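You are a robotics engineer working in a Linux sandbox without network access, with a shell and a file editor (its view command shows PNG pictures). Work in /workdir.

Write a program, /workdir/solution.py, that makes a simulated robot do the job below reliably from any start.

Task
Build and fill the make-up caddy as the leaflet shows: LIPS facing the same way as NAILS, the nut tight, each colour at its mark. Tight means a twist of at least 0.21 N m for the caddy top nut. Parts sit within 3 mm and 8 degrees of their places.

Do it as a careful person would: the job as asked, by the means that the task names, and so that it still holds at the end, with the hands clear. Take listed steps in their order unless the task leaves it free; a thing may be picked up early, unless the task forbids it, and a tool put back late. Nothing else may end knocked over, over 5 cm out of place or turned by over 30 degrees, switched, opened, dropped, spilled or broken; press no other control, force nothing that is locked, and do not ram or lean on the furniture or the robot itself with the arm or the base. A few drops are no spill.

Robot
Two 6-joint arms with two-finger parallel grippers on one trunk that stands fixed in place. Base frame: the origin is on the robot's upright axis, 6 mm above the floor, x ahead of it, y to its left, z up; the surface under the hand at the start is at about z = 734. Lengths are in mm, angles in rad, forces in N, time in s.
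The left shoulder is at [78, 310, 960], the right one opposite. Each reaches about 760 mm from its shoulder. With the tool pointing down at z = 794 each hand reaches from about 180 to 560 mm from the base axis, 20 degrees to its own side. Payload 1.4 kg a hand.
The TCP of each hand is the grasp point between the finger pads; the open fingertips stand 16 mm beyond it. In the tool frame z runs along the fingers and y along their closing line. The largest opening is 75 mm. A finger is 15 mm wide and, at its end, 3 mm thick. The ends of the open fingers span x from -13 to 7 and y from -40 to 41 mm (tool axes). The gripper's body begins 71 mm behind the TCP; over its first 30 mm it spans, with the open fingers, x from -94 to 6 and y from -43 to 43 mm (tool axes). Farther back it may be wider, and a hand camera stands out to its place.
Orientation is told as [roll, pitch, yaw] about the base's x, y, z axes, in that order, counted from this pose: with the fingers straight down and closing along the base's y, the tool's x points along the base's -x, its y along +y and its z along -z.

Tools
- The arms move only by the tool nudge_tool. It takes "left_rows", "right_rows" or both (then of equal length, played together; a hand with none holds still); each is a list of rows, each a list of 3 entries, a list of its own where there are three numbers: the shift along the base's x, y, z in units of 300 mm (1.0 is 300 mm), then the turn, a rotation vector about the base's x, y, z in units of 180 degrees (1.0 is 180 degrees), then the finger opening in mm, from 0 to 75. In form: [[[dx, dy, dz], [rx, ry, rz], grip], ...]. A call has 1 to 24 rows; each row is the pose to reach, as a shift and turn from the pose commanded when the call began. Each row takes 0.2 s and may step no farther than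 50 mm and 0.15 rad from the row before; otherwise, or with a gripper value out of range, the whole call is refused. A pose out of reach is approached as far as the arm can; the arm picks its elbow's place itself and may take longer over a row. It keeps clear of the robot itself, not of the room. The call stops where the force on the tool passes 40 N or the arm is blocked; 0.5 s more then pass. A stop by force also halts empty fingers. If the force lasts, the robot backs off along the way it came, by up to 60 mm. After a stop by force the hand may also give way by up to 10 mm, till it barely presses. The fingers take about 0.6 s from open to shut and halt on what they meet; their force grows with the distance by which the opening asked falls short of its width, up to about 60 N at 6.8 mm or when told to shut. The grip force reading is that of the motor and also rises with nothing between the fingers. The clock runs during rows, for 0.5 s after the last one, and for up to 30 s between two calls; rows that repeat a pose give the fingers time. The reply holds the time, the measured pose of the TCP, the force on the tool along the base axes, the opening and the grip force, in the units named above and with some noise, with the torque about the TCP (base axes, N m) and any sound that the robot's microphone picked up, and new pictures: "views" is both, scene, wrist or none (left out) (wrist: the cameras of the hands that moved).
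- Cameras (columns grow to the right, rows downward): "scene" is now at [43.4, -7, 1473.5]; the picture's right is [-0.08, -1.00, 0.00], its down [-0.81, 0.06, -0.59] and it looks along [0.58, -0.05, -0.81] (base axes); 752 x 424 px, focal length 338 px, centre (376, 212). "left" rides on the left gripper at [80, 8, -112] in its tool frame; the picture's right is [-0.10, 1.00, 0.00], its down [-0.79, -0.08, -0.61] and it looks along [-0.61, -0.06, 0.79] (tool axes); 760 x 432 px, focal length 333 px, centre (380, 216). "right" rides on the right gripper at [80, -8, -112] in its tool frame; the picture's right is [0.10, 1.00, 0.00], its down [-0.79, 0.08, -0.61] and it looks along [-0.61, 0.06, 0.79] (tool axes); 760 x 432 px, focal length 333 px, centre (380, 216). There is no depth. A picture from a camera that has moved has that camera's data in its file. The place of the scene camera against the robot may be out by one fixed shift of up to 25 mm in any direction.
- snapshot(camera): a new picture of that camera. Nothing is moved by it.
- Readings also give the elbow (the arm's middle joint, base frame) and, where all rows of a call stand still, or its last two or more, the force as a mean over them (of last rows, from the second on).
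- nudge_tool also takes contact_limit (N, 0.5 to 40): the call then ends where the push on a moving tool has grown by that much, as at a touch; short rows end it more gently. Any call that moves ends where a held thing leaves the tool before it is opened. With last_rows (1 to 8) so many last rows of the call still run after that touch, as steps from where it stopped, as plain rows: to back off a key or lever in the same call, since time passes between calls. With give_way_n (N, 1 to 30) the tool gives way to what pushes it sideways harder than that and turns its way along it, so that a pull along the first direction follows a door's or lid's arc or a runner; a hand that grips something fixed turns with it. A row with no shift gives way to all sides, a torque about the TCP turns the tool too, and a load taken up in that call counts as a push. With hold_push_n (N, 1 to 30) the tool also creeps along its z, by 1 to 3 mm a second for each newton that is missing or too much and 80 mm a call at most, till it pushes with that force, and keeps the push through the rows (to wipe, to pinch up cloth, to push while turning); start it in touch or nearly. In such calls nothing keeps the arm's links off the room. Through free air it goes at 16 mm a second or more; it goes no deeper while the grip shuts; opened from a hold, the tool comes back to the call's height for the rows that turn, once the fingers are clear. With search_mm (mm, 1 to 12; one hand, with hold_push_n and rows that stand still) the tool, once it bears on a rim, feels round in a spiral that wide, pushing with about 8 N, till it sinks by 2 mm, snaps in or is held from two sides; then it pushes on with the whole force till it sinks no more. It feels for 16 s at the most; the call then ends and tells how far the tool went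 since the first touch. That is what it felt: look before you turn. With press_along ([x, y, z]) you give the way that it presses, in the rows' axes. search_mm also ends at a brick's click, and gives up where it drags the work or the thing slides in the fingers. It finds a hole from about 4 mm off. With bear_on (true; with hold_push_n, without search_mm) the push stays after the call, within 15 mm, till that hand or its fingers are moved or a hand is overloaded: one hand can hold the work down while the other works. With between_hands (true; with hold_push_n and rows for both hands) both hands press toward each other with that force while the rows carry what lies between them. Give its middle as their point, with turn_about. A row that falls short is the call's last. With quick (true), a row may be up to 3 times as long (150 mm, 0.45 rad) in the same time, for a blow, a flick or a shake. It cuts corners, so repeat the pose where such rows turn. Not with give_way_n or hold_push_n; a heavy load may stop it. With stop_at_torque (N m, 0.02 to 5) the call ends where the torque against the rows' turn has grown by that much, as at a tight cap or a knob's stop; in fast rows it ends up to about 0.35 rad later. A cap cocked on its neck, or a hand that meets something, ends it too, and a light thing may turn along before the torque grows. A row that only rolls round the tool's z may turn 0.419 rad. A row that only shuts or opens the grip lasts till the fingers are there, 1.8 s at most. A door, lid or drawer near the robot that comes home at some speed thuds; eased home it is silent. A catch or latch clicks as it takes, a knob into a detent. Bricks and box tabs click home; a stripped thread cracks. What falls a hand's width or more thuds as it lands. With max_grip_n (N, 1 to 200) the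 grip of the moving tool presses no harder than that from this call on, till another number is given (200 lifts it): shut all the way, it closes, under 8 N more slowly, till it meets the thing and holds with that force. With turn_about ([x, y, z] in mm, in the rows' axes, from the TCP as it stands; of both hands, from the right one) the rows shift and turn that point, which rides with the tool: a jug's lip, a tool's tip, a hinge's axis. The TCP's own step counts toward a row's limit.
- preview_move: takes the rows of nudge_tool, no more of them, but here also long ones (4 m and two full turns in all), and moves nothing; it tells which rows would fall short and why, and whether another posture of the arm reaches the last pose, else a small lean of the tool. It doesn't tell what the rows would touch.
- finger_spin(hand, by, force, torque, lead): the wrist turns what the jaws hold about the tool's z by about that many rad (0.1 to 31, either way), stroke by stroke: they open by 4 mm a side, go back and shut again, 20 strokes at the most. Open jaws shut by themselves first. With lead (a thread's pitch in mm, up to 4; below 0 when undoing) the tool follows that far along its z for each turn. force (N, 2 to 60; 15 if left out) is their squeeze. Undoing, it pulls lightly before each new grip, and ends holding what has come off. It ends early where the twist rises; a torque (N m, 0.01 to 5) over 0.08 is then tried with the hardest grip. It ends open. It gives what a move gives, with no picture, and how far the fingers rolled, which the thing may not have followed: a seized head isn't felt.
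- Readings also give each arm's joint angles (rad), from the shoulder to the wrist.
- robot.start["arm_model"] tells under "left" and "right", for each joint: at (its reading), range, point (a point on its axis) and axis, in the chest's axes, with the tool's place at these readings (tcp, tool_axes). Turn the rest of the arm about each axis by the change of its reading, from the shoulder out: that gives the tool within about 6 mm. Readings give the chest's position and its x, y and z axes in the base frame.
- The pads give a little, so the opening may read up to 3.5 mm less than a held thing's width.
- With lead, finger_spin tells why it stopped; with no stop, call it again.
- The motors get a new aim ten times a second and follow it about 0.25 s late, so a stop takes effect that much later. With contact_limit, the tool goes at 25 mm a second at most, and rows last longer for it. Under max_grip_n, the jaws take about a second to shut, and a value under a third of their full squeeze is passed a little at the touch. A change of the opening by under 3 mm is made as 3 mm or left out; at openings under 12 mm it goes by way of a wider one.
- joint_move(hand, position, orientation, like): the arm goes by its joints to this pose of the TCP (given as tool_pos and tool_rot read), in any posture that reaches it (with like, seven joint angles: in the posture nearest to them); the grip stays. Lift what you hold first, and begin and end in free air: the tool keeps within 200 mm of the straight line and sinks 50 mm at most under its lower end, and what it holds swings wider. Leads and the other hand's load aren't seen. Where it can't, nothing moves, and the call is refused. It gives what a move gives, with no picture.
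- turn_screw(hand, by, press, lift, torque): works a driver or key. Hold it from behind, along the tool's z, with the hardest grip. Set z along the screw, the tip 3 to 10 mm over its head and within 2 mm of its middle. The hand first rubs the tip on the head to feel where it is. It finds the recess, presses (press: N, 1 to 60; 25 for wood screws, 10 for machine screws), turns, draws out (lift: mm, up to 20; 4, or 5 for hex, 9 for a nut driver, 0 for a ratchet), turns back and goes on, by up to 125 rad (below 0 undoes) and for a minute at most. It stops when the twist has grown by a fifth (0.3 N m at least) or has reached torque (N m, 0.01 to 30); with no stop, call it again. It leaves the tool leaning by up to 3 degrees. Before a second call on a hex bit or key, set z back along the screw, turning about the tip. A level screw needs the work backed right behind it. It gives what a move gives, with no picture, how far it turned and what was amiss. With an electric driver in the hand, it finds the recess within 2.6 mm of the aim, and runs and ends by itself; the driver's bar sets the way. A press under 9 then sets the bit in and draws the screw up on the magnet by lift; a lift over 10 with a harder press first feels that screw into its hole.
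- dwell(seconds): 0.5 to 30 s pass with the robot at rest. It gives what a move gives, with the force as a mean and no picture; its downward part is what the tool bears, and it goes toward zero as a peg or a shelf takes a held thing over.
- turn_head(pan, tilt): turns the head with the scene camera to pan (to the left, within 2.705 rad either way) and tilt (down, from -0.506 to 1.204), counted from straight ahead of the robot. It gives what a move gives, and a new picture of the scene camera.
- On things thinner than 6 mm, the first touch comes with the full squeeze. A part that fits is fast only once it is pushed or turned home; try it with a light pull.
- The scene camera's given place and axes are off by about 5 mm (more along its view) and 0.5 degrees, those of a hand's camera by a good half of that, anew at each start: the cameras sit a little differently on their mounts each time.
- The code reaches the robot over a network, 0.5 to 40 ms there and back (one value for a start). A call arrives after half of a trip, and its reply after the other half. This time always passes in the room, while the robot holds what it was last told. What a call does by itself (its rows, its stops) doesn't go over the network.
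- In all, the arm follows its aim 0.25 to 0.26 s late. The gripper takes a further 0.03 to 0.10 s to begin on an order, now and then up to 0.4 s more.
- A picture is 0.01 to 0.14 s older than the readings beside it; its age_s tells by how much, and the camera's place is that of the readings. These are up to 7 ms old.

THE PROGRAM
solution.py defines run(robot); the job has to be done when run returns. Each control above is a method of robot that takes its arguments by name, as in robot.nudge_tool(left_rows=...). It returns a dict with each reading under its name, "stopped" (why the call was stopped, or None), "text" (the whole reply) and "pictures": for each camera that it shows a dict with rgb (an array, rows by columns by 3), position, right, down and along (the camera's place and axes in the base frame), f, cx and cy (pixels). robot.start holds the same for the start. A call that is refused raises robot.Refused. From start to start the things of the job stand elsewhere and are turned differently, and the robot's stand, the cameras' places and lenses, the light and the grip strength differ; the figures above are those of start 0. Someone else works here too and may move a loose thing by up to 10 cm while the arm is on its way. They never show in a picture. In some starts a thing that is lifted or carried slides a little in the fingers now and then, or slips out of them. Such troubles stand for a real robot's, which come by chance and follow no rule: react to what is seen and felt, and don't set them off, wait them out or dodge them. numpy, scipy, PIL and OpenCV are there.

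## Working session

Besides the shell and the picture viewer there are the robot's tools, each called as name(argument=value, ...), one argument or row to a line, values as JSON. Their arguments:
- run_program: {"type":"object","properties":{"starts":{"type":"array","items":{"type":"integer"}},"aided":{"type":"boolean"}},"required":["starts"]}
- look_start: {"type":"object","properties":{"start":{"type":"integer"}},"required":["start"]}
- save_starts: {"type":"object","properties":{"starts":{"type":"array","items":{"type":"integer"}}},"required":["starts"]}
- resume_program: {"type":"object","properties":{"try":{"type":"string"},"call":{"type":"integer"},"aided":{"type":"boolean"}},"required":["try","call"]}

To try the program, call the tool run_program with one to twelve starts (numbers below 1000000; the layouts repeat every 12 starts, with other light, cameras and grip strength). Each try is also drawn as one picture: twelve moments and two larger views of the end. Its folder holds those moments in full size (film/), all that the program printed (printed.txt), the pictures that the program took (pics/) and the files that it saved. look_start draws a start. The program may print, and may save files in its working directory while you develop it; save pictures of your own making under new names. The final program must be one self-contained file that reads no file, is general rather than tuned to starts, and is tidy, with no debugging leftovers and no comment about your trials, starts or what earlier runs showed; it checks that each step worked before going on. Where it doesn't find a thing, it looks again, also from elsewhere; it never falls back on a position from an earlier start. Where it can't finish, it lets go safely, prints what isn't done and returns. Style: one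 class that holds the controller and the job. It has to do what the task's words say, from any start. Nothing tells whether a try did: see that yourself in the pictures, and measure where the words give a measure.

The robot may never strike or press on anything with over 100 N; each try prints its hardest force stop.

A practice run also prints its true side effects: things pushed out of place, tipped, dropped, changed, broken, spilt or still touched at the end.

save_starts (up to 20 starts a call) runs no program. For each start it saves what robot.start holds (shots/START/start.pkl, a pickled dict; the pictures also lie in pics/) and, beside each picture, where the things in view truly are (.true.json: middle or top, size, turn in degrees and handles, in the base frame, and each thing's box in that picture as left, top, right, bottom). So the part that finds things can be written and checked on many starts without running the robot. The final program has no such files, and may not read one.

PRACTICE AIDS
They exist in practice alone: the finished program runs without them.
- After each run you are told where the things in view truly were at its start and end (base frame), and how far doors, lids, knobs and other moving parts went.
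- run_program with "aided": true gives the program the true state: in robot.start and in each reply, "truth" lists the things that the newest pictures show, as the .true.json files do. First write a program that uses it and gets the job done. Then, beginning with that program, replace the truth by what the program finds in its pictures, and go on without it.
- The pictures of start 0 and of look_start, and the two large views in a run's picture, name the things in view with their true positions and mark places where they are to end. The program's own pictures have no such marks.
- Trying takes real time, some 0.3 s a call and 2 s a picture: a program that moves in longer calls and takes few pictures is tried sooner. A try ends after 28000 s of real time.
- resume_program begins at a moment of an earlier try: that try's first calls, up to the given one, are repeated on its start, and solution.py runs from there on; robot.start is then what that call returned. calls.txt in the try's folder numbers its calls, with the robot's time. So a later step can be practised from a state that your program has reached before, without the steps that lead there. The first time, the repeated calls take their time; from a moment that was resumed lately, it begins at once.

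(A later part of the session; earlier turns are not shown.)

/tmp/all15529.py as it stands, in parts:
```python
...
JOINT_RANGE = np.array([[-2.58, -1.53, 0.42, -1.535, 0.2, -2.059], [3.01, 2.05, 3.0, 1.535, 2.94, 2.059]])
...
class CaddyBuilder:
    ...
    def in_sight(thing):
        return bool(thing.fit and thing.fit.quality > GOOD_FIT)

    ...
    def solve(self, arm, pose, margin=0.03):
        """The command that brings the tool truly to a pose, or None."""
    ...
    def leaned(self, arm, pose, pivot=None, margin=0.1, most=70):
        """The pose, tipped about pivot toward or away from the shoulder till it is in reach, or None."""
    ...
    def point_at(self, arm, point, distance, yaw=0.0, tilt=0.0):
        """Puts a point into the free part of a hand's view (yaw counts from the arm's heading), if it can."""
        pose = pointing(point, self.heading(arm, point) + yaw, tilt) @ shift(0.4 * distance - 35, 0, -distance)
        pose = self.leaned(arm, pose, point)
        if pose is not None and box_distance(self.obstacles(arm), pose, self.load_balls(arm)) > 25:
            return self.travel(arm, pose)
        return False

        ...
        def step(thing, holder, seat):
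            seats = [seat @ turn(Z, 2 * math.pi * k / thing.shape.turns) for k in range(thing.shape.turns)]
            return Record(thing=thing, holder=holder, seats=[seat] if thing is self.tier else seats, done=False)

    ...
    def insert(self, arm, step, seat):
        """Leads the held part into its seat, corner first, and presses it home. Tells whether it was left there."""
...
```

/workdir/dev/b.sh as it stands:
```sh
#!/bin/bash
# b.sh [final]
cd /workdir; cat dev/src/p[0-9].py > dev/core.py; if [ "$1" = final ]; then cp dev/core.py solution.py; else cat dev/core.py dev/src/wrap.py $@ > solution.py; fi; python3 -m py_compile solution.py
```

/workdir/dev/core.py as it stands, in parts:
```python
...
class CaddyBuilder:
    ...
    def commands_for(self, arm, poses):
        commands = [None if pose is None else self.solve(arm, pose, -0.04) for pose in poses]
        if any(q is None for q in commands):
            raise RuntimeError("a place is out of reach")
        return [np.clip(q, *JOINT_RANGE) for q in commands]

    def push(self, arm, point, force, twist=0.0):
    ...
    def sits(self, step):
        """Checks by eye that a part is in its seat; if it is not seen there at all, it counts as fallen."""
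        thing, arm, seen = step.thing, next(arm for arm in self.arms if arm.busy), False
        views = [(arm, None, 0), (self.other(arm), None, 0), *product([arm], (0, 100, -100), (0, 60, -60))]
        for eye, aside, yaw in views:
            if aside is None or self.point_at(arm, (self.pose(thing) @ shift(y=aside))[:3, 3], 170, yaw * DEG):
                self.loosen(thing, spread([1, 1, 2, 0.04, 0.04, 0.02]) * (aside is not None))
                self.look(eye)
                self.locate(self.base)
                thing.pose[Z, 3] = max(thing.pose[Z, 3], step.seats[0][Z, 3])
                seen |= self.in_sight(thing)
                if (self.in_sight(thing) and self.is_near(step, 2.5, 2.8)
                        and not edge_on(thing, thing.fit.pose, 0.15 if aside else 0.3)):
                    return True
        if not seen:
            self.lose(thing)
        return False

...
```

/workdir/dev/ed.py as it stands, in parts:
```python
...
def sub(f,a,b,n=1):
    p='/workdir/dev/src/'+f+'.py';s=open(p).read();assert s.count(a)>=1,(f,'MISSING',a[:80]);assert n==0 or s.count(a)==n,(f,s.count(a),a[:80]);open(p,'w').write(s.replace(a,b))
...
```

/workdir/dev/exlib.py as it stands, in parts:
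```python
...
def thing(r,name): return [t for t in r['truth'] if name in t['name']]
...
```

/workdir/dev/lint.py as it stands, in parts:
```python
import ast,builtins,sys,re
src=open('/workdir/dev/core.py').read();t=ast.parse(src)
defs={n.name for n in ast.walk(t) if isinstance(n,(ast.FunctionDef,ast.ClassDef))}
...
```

```bash
cd /workdir; cat dev/src/p5.py dev/src/p8.py
```

```text
    # ------------------------------------------------------------ finding

    def survey_table(self):
        """Raises the hands out of the scene camera's view, and finds the base and the trays with it."""
        large = [self.base] + self.trays
        for arm in self.arms:
            self.play(arm, self.ramp(arm, arm.command, np.r_[-arm.side * arm.rest, RAISED], 45))
        for pan, tilt in ((0, 1.0), (-0.3, 0.95), (0.3, 0.95), (0, 0.8), (0, 1.15)):
            picture = self.robot.turn_head(pan=pan, tilt=tilt)["pictures"]["scene"]
            self.put(self.scene, None, camera_pose(picture), spread([12, 12, 14, 0.01, 0.01, 0.01]))
            view = self.picture()
            for thing in sorted(large, key=lambda thing: not thing.found):
                thing.area = (self.place_of(self.base), 450) if self.base.found else (np.array([500.0, 0, 740]), 700)
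                if not (thing.found and self.sees(view, thing)):
                    self.hunt(view, thing, 0.74)
            self.trays.sort(key=lambda tray: -self.place_of(tray)[Y])
            if all(thing.found for thing in large):
                return
        raise RuntimeError("the base or a tray was not found")

    @staticmethod
    def is_certain(thing):
        """Whether a thing was seen well twice, and which of its ends is which."""
        return thing.found and thing.sightings >= 2 and thing.ends > 12

    def search(self, arm, things):
        """Looks round the things' area, and then farther afield, till each is certain."""
        views = [(0, 0, 220, 0), (0, 0, 200, 45), (0, 0, 200, -45), (-70, 0, 170, 25), (-70, 0, 170, -25),
                 (70, 0, 170, 25), (70, 0, 170, -25), (0, 0, 170, 80), (0, 0, 170, -80), (0, 110, 220, 10),
                 (0, -110, 220, -10), (-140, 0, 220, 0), (0, 0, 260, 30), (0, 0, 260, -30)]
        self.engage(arm)
        if not arm.held:
            self.grip(arm, 75)
        for count, (x, y, distance, yaw) in enumerate(views):
            wanted = [thing for thing in things if not self.is_certain(thing)]
            if not wanted:
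                break
            for thing in wanted:
                thing.area = thing.area[0], min(thing.area[1] + 25 * (count > 2), 330)
            middle = self.place_of(things[0]) if len(things) == 1 and things[0].found else wanted[0].area[0]
            point = np.r_[middle[:2] + [x, y], self.place_of(self.table)[Z] + 40]
            if self.point_at(arm, point, distance, yaw * DEG):
                self.look(arm)
        return all(thing.found for thing in things)

    def calibrate_arm(self, arm):
        """Learns an arm's errors from looking at the base from several sides."""
        middle = self.place_of(self.base) + BASE_TOP * UP
        self.engage(arm)
        self.point_at(arm, middle, 260)
        self.calibrate_camera(arm)
        good = 0
        for distance, yaw in ((260, 0), (210, 50), (210, -50), (300, 25), (300, -25), (350, 0)):
            if good < 3 and self.point_at(arm, middle, distance, yaw * DEG):
                good += self.sees(self.picture(arm), self.base)
        if not good:
            raise RuntimeError(f"the {arm.name} hand's camera does not find the base")

    def name_lipsticks(self):
        """Gives each lipstick the colour that suits it best beside the others."""
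        tints = np.float32([[np.median(thing.tints or [np.ones(3)], axis=0) for thing in self.lipsticks]])
        seen, typical = cv2.cvtColor(tints, cv2.COLOR_RGB2HSV)[0][:, None], np.array(list(LIPSTICK_TINTS.values()))
        cost = (np.abs(wrap(seen[..., 0] - typical[:, 0], 360)) / 8 + np.abs(seen[..., 1] - typical[:, 1]) / 0.12
                + np.abs(np.log(seen[..., 2] / typical[:, 2])) / 0.35)
        for thing, column in zip(self.lipsticks, linear_sum_assignment(cost)[1]):
            thing.colour = list(LIPSTICK_TINTS)[column]
            thing.name = f"{thing.colour} lipstick"

    def survey(self):
        self.survey_table()
        loads = [self.dividers + [self.tier, self.nut], self.lipsticks + self.varnishes]
        for arm, tray in zip(self.arms, self.trays):
            self.fences.append(fences(self.pose(tray), arm.side))
            arm.rest = arm.side * max(arm.side * arm.rest, arm.side * self.heading(arm, self.place_of(tray)))
        for arm, tray, things in list(zip(self.arms, self.trays, loads))[::-1]:
            self.calibrate_arm(arm)
            for thing in things:
                thing.area = self.place_of(tray), 200 if thing is self.tier else 160
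            if not self.search(arm, things):
                raise RuntimeError("not found: " + ", ".join(thing.name for thing in things if not thing.found))
            self.put(tray, self.table, self.on_table(self.pose(tray)), spread(np.zeros(6)))
        for thing in self.things:
            thing.area = self.place_of(thing), 170
        self.name_lipsticks()

    # ------------------------------------------------------------ planning

    def effort(self, arm, pose, boxes, opening):
        """What speaks against a tool pose: joints near their ends, and little room round the hand."""
        q = None if pose is None else self.solve(arm, pose)
        if q is None or norm(pose[:2, 3] - self.other(arm).shoulder.pose[:2, 3]) < 285:
            return math.inf
        room = box_distance(boxes, pose, hand_balls(arm.side, round(opening)), 14)
        strain = np.maximum(0, 1 - np.minimum(q - JOINT_RANGE[0], JOINT_RANGE[1] - q) / 0.4)
        return 3 * strain @ strain + ((14 - room) / 6) ** 2 if room > 1.5 else math.inf

    def grasp_pose(self, arm, thing, exact, margin=0.1):
        """The tool's pose nearest to the exact one of a grasp, and the lean between them."""
        pose = self.leaned(arm, exact, margin=margin, most=9 if thing.kind in ("divider", "tier") else 0)
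        return pose, 0.0 if pose is None else norm(to_twist(inverse(exact) @ pose)[3:])

    def best_roll(self, arm, pose, boxes):
        """The wide open hand, rolled about the fingertip that had better come down first, as (cost, side, pose)."""
        ways, body = [], hand_balls(arm.side, 75)[FINGERTIPS:]
        for side in (1, -1):
            tip, outward = apply(pose, np.array([0, 37.5 * side, 15])), side * pose[:3, Y]
            rolled = turn_about(tip, 0.14 * np.cross(UP, outward)) @ pose
            wide = shift(*4 * outward + 2 * UP) @ rolled
            room = min(box_distance(boxes, each, body, 14) for each in (wide, pose))
            ways.append((self.effort(arm, wide, boxes, 75) + (14 - room) ** 2 / 20, side, rolled))
        return min(ways)

    def picks(self, thing, at=None, gone=()):
        """The ways to pick a thing up where it is (or at a pose), as (cost, arm, grasp), the best first."""
        boxes, at, ways = self.obstacles(without=[thing, *gone]), self.pose(thing) if at is None else at, []
        own = gather_boxes([(IDENTITY, thing.shape.boxes)])
        options = grasps(thing.kind) + (low_grasps(thing.kind) if has_fallen(at) and thing.kind in LOW_GRIPS else [])
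        near = [arm for arm in self.arms if norm(at[:2, 3] - arm.shoulder.pose[:2, 3]) < 730]
        for arm, grasp in product(near, options):
            pose, lean = self.grasp_pose(arm, thing, at @ grasp.pose)
            cost = grasp.cost + lean / (2 * DEG) + self.effort(arm, pose, boxes, grasp.opening)
            if is_snug(grasp) and cost < math.inf:
                cost += self.best_roll(arm, pose, boxes)[0]
            shut = hand_balls(arm.side, round(grasp.width + 2))
            if (cost < math.inf and box_distance(own, grasp.pose, shut[shut[:, 3] > 0]) > 5
                    and box_distance(boxes, pose, shut) > 0.5):
                cost += sum(used is arm and np.trace(inverse(hold) @ grasp.pose) > 3.8 for used, hold in thing.misses)
                ways.append((cost, arm, grasp))
        return sorted(ways, key=lambda way: way[0])

    def plan(self, picks, goals, boxes, entering=None):
        """The cheapest pick that can also be set down at one of the goals, or led into it as a kind of part."""
        best = Record(cost=math.inf)
        for cost, arm, grasp in picks:
            if cost >= best.cost:
                break
            for number, goal in enumerate(goals):
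                total = cost + self.effort(arm, goal @ grasp.pose, boxes, grasp.width + 8)
                if total < best.cost and entering:
                    total += self.corners(arm, entering, goal, grasp.pose, grasp.width, boxes)[0][0]
                if total < best.cost and self.solve(arm, shift(z=35) @ goal @ grasp.pose, 0.1) is not None:
                    best = Record(cost=total, arm=arm, grasp=grasp, goal=number)
        return best

    def corners(self, arm, kind, goal, hold, width, boxes):
        """The corners of a seat that a part can be led into, as (cost, signs), the handiest first."""
        depth, ways = ENTRIES[kind][0], [(20.0, (0, 0))]
        for signs in product((1, -1), repeat=2) if any(ENTRIES[kind][1]) else [(0, 0)]:
            cost = sum(self.effort(arm, goal @ entry_pose(kind, signs, height, back, 1) @ hold, boxes, width)
                       for height, back in ((depth - 6, 0), (depth + 32, 1)))
            ways.append((cost / 4 + 6 * (kind == "divider" and signs[X] < 0), signs))
        ways = sorted(way for way in ways if way[0] < math.inf)
        return ways[:-1] or ways

    def list_steps(self):
        """The leaflet's steps. Seats are the equally good poses of a part on its holder."""
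        def step(thing, holder, seat):
            seats = [seat @ turn(Z, 2 * math.pi * k / thing.shape.turns) for k in range(thing.shape.turns)]
            return Record(thing=thing, holder=holder, seats=[seat] if thing is self.tier else seats, done=False)

        named = {thing.name: thing for thing in self.things}
        self.dividers.sort(key=lambda thing: self.place_of(thing)[X])
        return ([step(thing, self.base, turn(Z, k * QUARTER) @ shift(50, 0, SLOT_FLOOR))
                 for k, thing in zip((0, 2, 1, 3), self.dividers)]
                + [step(named[colour + " varnish"], self.base, shift(*at, VARNISH_FLOOR))
                   for colour, at in VARNISH_POCKETS.items()]
                + [step(self.tier, self.base, shift(z=TIER_SEAT)), step(self.nut, self.base, shift(z=NUT_SEAT))]
                + [step(named[colour + " lipstick"], self.tier, shift(*at, LIPSTICK_FLOOR))
                   for colour, at in LIPSTICK_POCKETS.items()])

    def work_route(self):
        """The base's route to a place near both shoulders with room to turn, or None if it is well placed."""
        boxes = self.obstacles(without=self.riders(self.base))
        disc = np.c_[level(ring(141, corners=48), 12), np.zeros(48)]
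        left, right = (arm.shoulder.pose[:2, 3] for arm in self.arms)

        def cost(place, margin=11.0):
            room = box_distance(boxes, self.pose(self.table) @ shift(*place), disc)
            return (max(norm(place - left) + 40, norm(place - right)) + 1.2 * max(0, 345 - place[X])
                    + 5 * max(0, 300 - place[X]) + 100 * max(0.0, margin - room))

        here = self.place_of(self.base)[:2]
        for place in sorted(np.array(list(product(range(270, 500, 10), range(-300, 301, 10)))), key=cost):
            if cost(here, 2.0) < cost(place) + 35:
                break
            route = self.drag_route(place)
            if route is not None:
                return route
        return None

    def best_turn(self, steps):
        """The turn of the base that suits these steps best, the first above all."""
        now, riders, options = self.pose(self.base), self.riders(self.base), []
        parts = [step.thing for step in steps]
        picks = [self.picks(thing, gone=parts[:k]) for k, thing in enumerate(parts)]
        for angle in np.arange(-180, 180, 15) * DEG:
            pose = now @ turn(Z, angle)
            groups = [(pose @ self.relative(self.base, thing), thing.shape.boxes) for thing in riders]
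            moved, costs = list(riders), []
            for step, ways in zip(steps, picks):
                holder = pose @ shift(z=TIER_SEAT if step.holder is self.tier else 0)
                moved.append(step.thing)
                boxes = self.obstacles(without=moved, extra=groups)
                way = self.plan(ways, [holder @ seat for seat in step.seats], boxes, step.thing.kind)
                costs.append(min(way.cost - ways[0][0], 9) if ways else 0)
                groups.append((holder @ step.seats[0], step.thing.shape.boxes))
            options.append((sum(costs) + costs[0] + 100 * (costs[0] > AWKWARD) + 1.5 * abs(angle), angle))
        return min(options)[1]


    # ------------------------------------------------------------ the nut

    def orbit(self, arm, pose):
        """Commands that carry a tool pose clockwise round the post, as far as the wrist allows."""
        post = self.pose(self.base)
        middle = self.heading(arm, post[:3, 3]) - yaw_of(pose @ DOWN)
        commands = [self.solve(arm, post @ turn(Z, middle + angle) @ inverse(post) @ pose, 0.1)
                    for angle in np.linspace(1.7, -1.7, 25)]
        runs = [list(run) for lacking, run in groupby(commands, lambda q: q is None) if not lacking]
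        if max(map(len, runs), default=0) < 5:
            raise RuntimeError("the post is out of reach")
        return np.array(max(runs, key=len))

    def start_nut(self, arm, step):
        """Sets the held nut on the stud. Tells whether it sank onto the thread."""
        for _ in range(6):
            first = self.tool_at(arm, self.orbit(arm, self.entry(step, step.seats[0], (0, 0), 15))[0])
            seat = shift(z=NUT_SEAT) @ turn(Z, yaw_of(inverse(self.pose(self.base)) @ first @ self.nut.pose))
            if not self.hover(arm, step, seat, (0, 0), 1.2):
                continue
            for sway, height in (([(0, 0)] * 3, 8.4), (ring(1, corners=6), 10)):
                pose = self.entry(step, seat, (0, 0), 8)
                self.work(arm, self.place_of(self.nut), [(pose, np.r_[way, -1.5], 4) for way in [*sway, (0, 0)]])
                self.watch(arm)
                if self.is_near(step, 2.5, height):
                    return True
            self.rise(arm, 15)
        return False

    def resists(self, arm):
        """Inches the nut on while it bites, leaning on it so that the base holds. Tells whether it came tight."""
        pose, place = self.tool_at(arm, arm.q + arm.droop), self.place_of(self.nut)
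        for angle in np.arange(0.085, 0.9, 0.055):
            goal = self.solve(arm, turn_about(place, -angle * UP) @ pose)
            if goal is None:
                break
            goal = goal + self.push(arm, place, -5 * UP)
            self.play(arm, self.ramp(arm, arm.command, goal, 6) + [goal] * 2)
            if not (self.holds(arm) and BITING_TWIST < arm.twist < FULL_TWIST):
                break
        return self.holds(arm) and arm.twist > TIGHT_TWIST

    def stroke(self, arm, step, commands):
        """Turns the held nut along commands. Tells whether it came tight."""
        commands = commands + self.push(arm, self.place_of(self.nut), -2 * UP)
        while len(commands) > 1 and self.holds(arm):
            rows = self.ramp(arm, arm.command, commands[1], 44) + list(commands[2:])
            ran = self.play(arm, rows[:24], stop_at_torque=0.33)
            if self.holds(arm) and (not ran or self.offset(step)[Z] < 1.5) and self.resists(arm):
                return True
            commands = commands[len(commands) if ran else 1 + norm(commands - arm.q, axis=1).argmin():]
        return False

    def tighten(self, arm, step):
        """Turns the held nut down, stroke by stroke, and lets go. Tells whether it came tight."""
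        upright = grasps("nut")[0]
        commands = self.orbit(arm, self.entry(step, step.seats[0], (0, 0), self.offset(step)[Z]))
        for count in range(MOST_STROKES + 1):
            tight = self.stroke(arm, step, commands)
            if not count and self.holds(arm) and self.offset(step)[Z] > THREAD_START:
                self.play(arm, self.ramp(arm, arm.command, commands[-2], 44) + list(commands[-3::-1]))
                self.rise(arm, 20)
                return False
            on_post = self.pose(self.base) @ shift(z=NUT_SEAT + np.clip(self.offset(step)[Z], 0, 8))
            if tight or count == MOST_STROKES:
                self.release(arm, self.base, on_post, 46, 0.3)
                self.loosen(self.base, spread([3, 3, 0, 0, 0, 0.15]))
                return tight
            self.unclasp(arm, self.base, on_post, 46, 0.3)
            commands = self.orbit(arm, on_post @ upright.pose)
            back = commands[:1 + norm(commands - arm.q, axis=1).argmin():2][::-1]
            self.play(arm, self.ramp(arm, arm.command, back[0], 40) + list(back[1:]), quick=True)
            self.shake(arm, back[-1], 2.0, 8)
            self.look(arm)
            if not self.base.found:
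                self.rise(arm, 40)
                return False
            commands = self.orbit(arm, self.pose(self.base) @ shift(z=self.nut.pose[Z, 3]) @ upright.pose)
            spin = turn(Z, yaw_of(self.relative(self.nut, arm.tool) @ DOWN))
            self.clasp(arm, self.nut, Record(pose=spin @ upright.pose, width=upright.width))
            if not self.holds(arm):
                raise RuntimeError("it came off the post")
```

```bash
cd /workdir; cp -r dev/src dev/src_035; python3 - <<'E'
import sys; sys.path.insert(0,'/workdir/dev')
from ed import *
sub('p9','''        thing, arm, seen = step.thing, next(arm for arm in self.arms if arm.busy), False
''','''        thing, arm, seen, missed = step.thing, next(arm for arm in self.arms if arm.busy), False, False
''')
sub('p9','''            if aside is None or self.point_at(arm,''','''            if missed and eye is not arm:
                continue
            if aside is None or self.point_at(arm,''')
sub('p9','''                seen |= self.in_sight(thing)
''','''                seen |= self.in_sight(thing)
                missed = thing.fit and thing.fit.share > 0.5 and thing.fit.edges < 0.35
''')
sub('p6','''        commands = [None if pose is None else self.solve(arm, pose, -0.04) for pose in poses]
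        if any(q is None for q in commands):
            raise RuntimeError("a place is out of reach")
        return [np.clip(q, *JOINT_RANGE) for q in commands]
''','''        poses = [None if pose is None else self.leaned(arm, pose, margin=-0.04, most=6) for pose in poses]
        if any(pose is None for pose in poses):
            raise RuntimeError("a place is out of reach")
        return [np.clip(self.solve(arm, pose, -0.04), *JOINT_RANGE) for pose in poses]
''')
E
cat dev/ed.py; dev/b.sh; python3 dev/lint.py; cat dev/src/wrap.py
```

```text
import re
def sub(f,a,b,n=1):
    p='/workdir/dev/src/'+f+'.py';s=open(p).read();assert s.count(a)>=1,(f,'MISSING',a[:80]);assert n==0 or s.count(a)==n,(f,s.count(a),a[:80]);open(p,'w').write(s.replace(a,b))
def fn(f,new):
    """replace the def with the same name and indent"""
    p='/workdir/dev/src/'+f+'.py';s=open(p).read();new=new.strip('\n');m=re.match(r'( *)def (\w+)\(',new);ind,name=m.groups()
    a=re.search(r'^'+ind+'def '+name+r'\(',s,re.M).start();e=re.compile(r'\n+(?= {0,%d}[^ \n])|\n*\Z'%len(ind)).search(s,a+1).start()
    open(p,'w').write(s[:a]+new+s[e:])
def rm(f,name,ind='    '):
    p='/workdir/dev/src/'+f+'.py';s=open(p).read()
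    a=re.search(r'^'+ind+'def '+name+r'\(',s,re.M).start();e=re.compile(r'\n+(?= {0,%d}[^ \n])|\n*\Z'%len(ind)).search(s,a+1).end()
    open(p,'w').write(s[:a]+s[e:])
undefined {'trouble'}
unused {'__init__', '_'}
self? set()
long []


# ======== development wrapper
import pickle, time, traceback, copy
np.set_printoptions(precision=1, suppress=True, linewidth=200)
OUT = open('out.txt', 'w', buffering=1)
class Tap:
    def __init__(s, robot):
        s._r = robot; s.start = robot.start if len(robot.start.get('pictures') or ()) == 3 else pickle.load(open('/workdir/shots/0/start.pkl', 'rb')); s.Refused = robot.Refused; s.n = 0; s.log = []; s.t = 0; s.truth = robot.start.get('truth'); s.last = robot.start
    def __getattr__(s, name):
        def f(**k):
            s.n += 1
            r = getattr(s._r, name)(**k); s.t = r.get('t', s.t)
            if r.get('pictures'): s.truth = r.get('truth'); s.pic = list(r['pictures'].values())[0]
            else: s.last = r
            s.log.append((s.n, name, k, {a: b for a, b in r.items() if a not in ('pictures',)}))
            odd = {a: b for a, b in r.items() if b and not (a.startswith(('left_', 'right_', 'chest', 'head', 'stops so', 'stopped in')) or 'joints allow' in a or a in ('text', 't', 'pictures', 'truth'))}
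            if odd: print(f'!! {s.n} {name}', str(odd)[:300], file=OUT)
            return r
        return f
class Dev(CaddyBuilder):
    def __init__(s, robot):
        s.events = []; super().__init__(Tap(robot)); s.t0 = time.process_time()
    def state(s):
        sh = {id(t.shape): t.kind for t in s.things}
        return copy.deepcopy({k: v for k, v in s.__dict__.items() if k not in ('robot', 'events')}, sh)
    def say(s, *a):
        print(f'[{s.robot.n} t{s.robot.t:.0f}]', *a, file=OUT)
    def picture(s, arm=None):
        v = super().picture(arm); v.n = s.robot.n
        s.events.append(('pic', v.n, v.camera.name, {k: x for k, x in s.robot.pic.items() if k != 'rgb'}, s.state(), s.robot.truth))
        return v
    def measure(s, view, frame, shape, colour, blockers, start=None):
        e = s.relative(view.camera, frame); f = super().measure(view, frame, shape, colour, blockers, start)
        l = outline(view, shape, f.pose if f else e, blockers)
        s.events.append(('fit', view.n, frame.name, f and f.quality, l.pixels.astype(np.float32)))
        if f:
            d = to_twist(inverse(e @ shift(*shape.centre)) @ f.pose @ shift(*shape.centre))
            s.say(f'  . {view.camera.name[0]} {frame.name:16s} q{f.quality:.2f} e{f.edges:.2f} p{f.paint:.2f} sh{f.share:.2f} s{f.surprise:.1f} d{norm(d[:3]):.1f} r{norm(d[3:]) / DEG:.1f}', '' if f.quality > GOOD_FIT else 'BAD')
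        return f
    def hunt(s, view, thing, *a, **k):
        thing.fit = None; r = super().hunt(view, thing, *a, **k); thing.fit and s.say('hunt', thing.name, r, thing.fit and round(thing.fit.quality, 2), s.show(thing) if r else ''); return r
    def err(s, arm, pose):
        P = s.pose(arm.tool); return f'{P[:3, 3] - pose[:3, 3]} {to_twist(P @ inverse(pose))[3:] / DEG}'
    def glide(s, arm, poses, *a, **k):
        r = super().glide(arm, poses, *a, **k); s.say('  glide', s.err(arm, poses[-1])); return r
    def shake(s, arm, command, *a, **k):
        P = s.tool_at(arm, command); r = super().shake(arm, command, *a, **k); s.say('  shake', s.err(arm, P), (arm.command - arm.q) * 1e3); return r
    def take(s, arm, thing, grasp):
        s.say('TAKE', thing.name, arm.name, s.show(thing), 'tilt', round(180 - tilt_of(grasp.pose) / DEG), grasp.pose[:3, 3]); r = super().take(arm, thing, grasp); s.say('TOOK', r, arm.gap, arm.q); return r
    def show(s, t):
        P = s.pose(t); return f'{P[:3, 3]} yaw {yaw_of(P) / DEG:.1f} tilt {tilt_of(P) / DEG:.1f}'
def run(robot):
    d = Dev(robot); w0 = time.strftime('%X')
    try: d.run()
    except Exception: print(traceback.format_exc())
    finally:
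        d.events.append(('end', d.robot.n, d.state())); d.say('cpu', round(time.process_time() - d.t0), w0, time.strftime('%X'))
        pickle.dump((d.events, d.robot.log), open('log.pkl', 'wb'))
def _off(s, st): e = s.offset(st); return f'{e[:3]} {e[3:] / DEG}'
def _wrap(name, after=None, before=None):
    def f(s, *a, **k):
        before and before(s, *a, **k); r = getattr(CaddyBuilder, name)(s, *a, **k); after and after(s, r, *a, **k); return r
    setattr(Dev, name, f)
def _cur(s): return next((x for x in getattr(s, 'steps', []) if not x.done), None)
_wrap('watch', lambda s, r, arm, both=False: s.say('WATCH', _off(s, _cur(s)), 'inhand', to_twist(arm.held.pose @ arm.grasp.pose) * [1, 1, 1, 57, 57, 57], arm.gap))
_wrap('work', lambda s, r, arm, *a: s.say('WORK', r, _off(s, _cur(s)) if arm.held is not s.base else (s.err(arm, a[1][0][0]), a[1][0][1], round(a[2], 2)), 'F', s.robot.last[arm.name + '_contact_force']))
_wrap('hover', None, lambda s, arm, st, seat, signs, tol: s.say('HOVER', st.thing.name, signs))
_wrap('insert', lambda s, r, arm, st, seat: s.say('INSERTED', st.thing.name, r))
def _allow(s, view, arm):
    c = np.trace(s.covariance); CaddyBuilder.allow_for_slip(s, view, arm)
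    if np.trace(s.covariance) > c: s.say('UPSET', arm.held.name, view.camera.name)
Dev.allow_for_slip = _allow
def resume(s, run, n):
    ev = pickle.load(open(f'/workdir/runs/{run}/log.pkl', 'rb'))[0]; sh = {t.kind: t.shape for t in s.things}
    st = ev[-1][2] if n == ev[-1][1] else [e for e in ev if e[0] == 'pic' and e[1] == n][0][4]
    s.__dict__.update(st); s.robot.n = n; s.t0 = time.process_time()
    for t in s.things: t.shape = sh[t.kind]
    s.fences = [fences(s.pose(t), a.side) for a, t in zip(s.arms, s.trays)]
_wrap('sits', lambda s, r, st: s.say('SITS', st.thing.name, r, st.thing.fit and round(st.thing.fit.quality, 2), _off(s, st)))
_wrap('resists', lambda s, r, arm: s.say('RESISTS', r, s.robot.last[arm.name + '_ft_torque'], (arm.command - arm.q) * 1e3, arm.gap))
_wrap('stroke', lambda s, r, arm, st, c: s.say('STROKE', r, len(c), s.robot.last[arm.name + '_ft_torque'], round((arm.command - arm.q)[5] * 1e3), s.offset(st)[:3]))
_wrap('best_turn', lambda s, r, steps: s.say('TURN', round(r / DEG), s.show(s.base)))
_wrap('check_ends', lambda s, r, v, t: s.say('  ends', t.name, round(t.ends), s.pose(t)[:3, 2]))
_wrap('lose', None, lambda s, t: s.say('LOST', t.name, s.show(t)))
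_wrap('restage', lambda s, r, *a: s.say('RESTAGED', r), lambda s, st, p: s.say('RESTAGE', st.thing.name, len(p)))
_wrap('set_down', None, lambda s, arm, sp: s.say('SETDOWN', arm.held.name))
_wrap('survey', lambda s, r: s.say('SURVEYED'))
def _attempt(s, st, last):
    try: return CaddyBuilder.attempt(s, st, last)
    except Exception as e: s.say('SETBACK', st.thing.name, e, [f.name for f in traceback.extract_tb(e.__traceback__) if f.name != 'f'][2:]); raise
Dev.attempt = _attempt
_wrap('drag', None, lambda s, arm, tool, t, move: s.say('DRAG', t.name, s.show(t), move[:2, 3], round(tilt_of(tool @ DOWN) / DEG)))
_wrap('dislodge', None, lambda s, t: s.say('DISLODGE', t.name, s.show(t)))
_wrap('meeting', lambda s, r, arm, st: s.say('MEETING', round(r.cost, 1), hasattr(r, 'pose') and (r.pose[:3, 3], r.pose[:3, 2], r.grasp.pose[:3, 3], r.fits)))
_wrap('hand_over', lambda s, r, arm, st: s.say('HANDED', r, [a.gap for a in s.arms], [a.q for a in s.arms]))
```

```bash
cd /workdir; dev/b.sh final; wc solution.py
```

```text
  2339  15180 126291 solution.py
```

run_program(
  starts=[108,110],
)

```text
start 108: the program ran to its end; ended at 1461 s after 728 calls; force stops 0; side effects: none; picture: runs/036_start108/film.png
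truly, at the start (base frame, mm): caddy base middle [544.0, -30.0, 810.0], turned -16.0 degrees; caddy divider middle [478.0, 287.0, 796.0], turned -93.0 degrees; caddy divider middle [513.0, 286.0, 796.0], turned -93.0 degrees; caddy divider middle [548.0, 284.0, 796.0], turned -93.0 degrees; caddy divider middle [583.0, 283.0, 796.0], turned -93.0 degrees; teal nail varnish middle [584.0, -369.0, 791.0], turned -83.0 degrees; yellow nail varnish middle [586.0, -269.0, 791.0], turned -103.0 degrees; blue nail varnish middle [633.0, -420.0, 791.0], turned -76.0 degrees; green nail varnish middle [635.0, -320.0, 791.0], turned -96.0 degrees; caddy top tier middle [720.0, 246.0, 775.0], turned 9.0 degrees; beige square lipstick middle [510.0, -342.0, 791.0], turned -91.0 degrees; pink square lipstick middle [448.0, -406.0, 791.0], turned -91.0 degrees; orange square lipstick middle [511.0, -277.0, 791.0], turned -91.0 degrees; red square lipstick middle [450.0, -341.0, 791.0], turned -91.0 degrees; purple square lipstick middle [508.0, -407.0, 791.0], turned -91.0 degrees; brown square lipstick middle [451.0, -276.0, 791.0], turned -91.0 degrees
truly, at the end (base frame, mm): caddy base middle [340.0, 24.0, 810.0], turned -61.0 degrees; caddy divider middle [365.0, -20.0, 799.0], turned -61.0 degrees; caddy divider middle [316.0, 68.0, 799.0], turned 119.0 degrees; caddy divider middle [384.0, 48.0, 799.0], turned 29.0 degrees; caddy divider middle [296.0, -1.0, 799.0], turned -151.0 degrees; teal nail varnish middle [247.0, 51.0, 794.0], turned 29.0 degrees; yellow nail varnish middle [315.0, -70.0, 794.0], turned 28.0 degrees; blue nail varnish middle [365.0, 117.0, 794.0], turned -61.0 degrees; green nail varnish middle [433.0, -5.0, 794.0], turned -61.0 degrees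; caddy top tier middle [341.0, 23.0, 851.0], turned -61.0 degrees; beige square lipstick middle [296.0, 44.0, 884.0], turned 30.0 degrees; pink square lipstick middle [315.0, 9.0, 884.0], turned -60.0 degrees; orange square lipstick middle [335.0, -25.0, 884.0], turned -151.0 degrees; red square lipstick middle [346.0, 72.0, 884.0], turned 30.0 degrees; purple square lipstick middle [366.0, 37.0, 884.0], turned 29.0 degrees; brown square lipstick middle [386.0, 3.0, 884.0], turned -150.0 degrees
The caddy is built and filled.

start 110: the program ran to its end; ended at 1418 s after 707 calls; force stops 0; side effects: none; picture: runs/036_start110/film.png
truly, at the start (base frame, mm): caddy base middle [492.0, 21.0, 806.0], turned -158.0 degrees; caddy divider middle [388.0, 367.0, 792.0], turned -84.0 degrees; caddy divider middle [423.0, 370.0, 792.0], turned -84.0 degrees; caddy divider middle [458.0, 374.0, 792.0], turned -84.0 degrees; caddy divider middle [493.0, 378.0, 792.0], turned -84.0 degrees; teal nail varnish middle [634.0, -260.0, 787.0], turned -76.0 degrees; yellow nail varnish middle [624.0, -161.0, 787.0], turned -96.0 degrees; blue nail varnish middle [688.0, -305.0, 787.0], turned -69.0 degrees; green nail varnish middle [678.0, -205.0, 787.0], turned -89.0 degrees; caddy top tier middle [580.0, 343.0, 771.0], turned -99.0 degrees; beige square lipstick middle [557.0, -242.0, 787.0], turned -84.0 degrees; pink square lipstick middle [503.0, -313.0, 787.0], turned -84.0 degrees; orange square lipstick middle [550.0, -178.0, 787.0], turned -84.0 degrees; red square lipstick middle [497.0, -248.0, 787.0], turned -84.0 degrees; purple square lipstick middle [563.0, -307.0, 787.0], turned -84.0 degrees; brown square lipstick middle [490.0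, -184.0, 787.0], turned -84.0 degrees
truly, at the end (base frame, mm): caddy base middle [336.0, 16.0, 806.0], turned -157.0 degrees; caddy divider middle [290.0, -3.0, 795.0], turned -157.0 degrees; caddy divider middle [382.0, 36.0, 795.0], turned 23.0 degrees; caddy divider middle [355.0, -29.0, 795.0], turned -67.0 degrees; caddy divider middle [316.0, 63.0, 795.0], turned 113.0 degrees; teal nail varnish middle [373.0, 106.0, 790.0], turned -67.0 degrees; yellow nail varnish middle [245.0, 52.0, 790.0], turned 23.0 degrees; blue nail varnish middle [426.0, -19.0, 790.0], turned 24.0 degrees; green nail varnish middle [297.0, -74.0, 790.0], turned 22.0 degrees; caddy top tier middle [335.0, 16.0, 847.0], turned -157.0 degrees; beige square lipstick middle [360.0, 59.0, 880.0], turned -64.0 degrees; pink square lipstick middle [324.0, 43.0, 880.0], turned 23.0 degrees; orange square lipstick middle [287.0, 26.0, 880.0], turned -67.0 degrees; red square lipstick middle [384.0, 5.0, 880.0], turned -156.0 degrees; purple square lipstick middle [347.0, -10.0, 880.0], turned 23.0 degrees; brown square lipstick middle [310.0, -27.0, 880.0], turned -67.0 degrees
The caddy is built and filled.
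```

View /workdir/runs/036_start108/film.png

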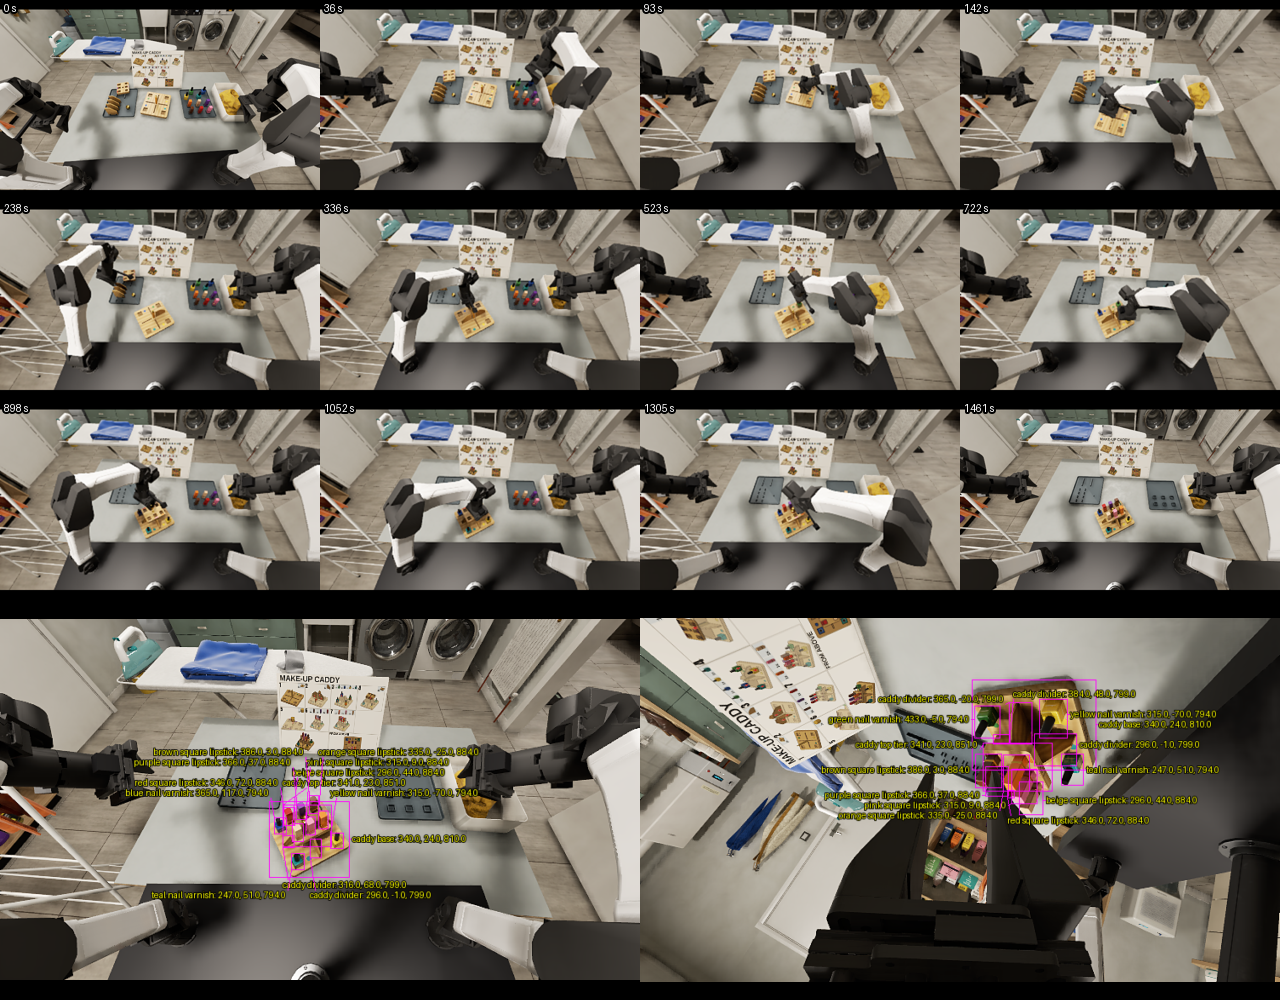

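```bash
cd /workdir; cp -r dev/src dev/src_036; ls runs/036_start108; cat runs/036_start108/printed.txt | tail -3
```

```text
calls.txt
film
film.png
pics
printed.txt
solution.py
The caddy is built and filled.
```

```bash
cd /workdir; dev/b.sh; tail -2 solution.py | cut -c1-80
```

```text
_wrap('meeting', lambda s, r, arm, st: s.say('MEETING', round(r.cost, 1), hasatt
_wrap('hand_over', lambda s, r, arm, st: s.say('HANDED', r, [a.gap for a in s.ar
```

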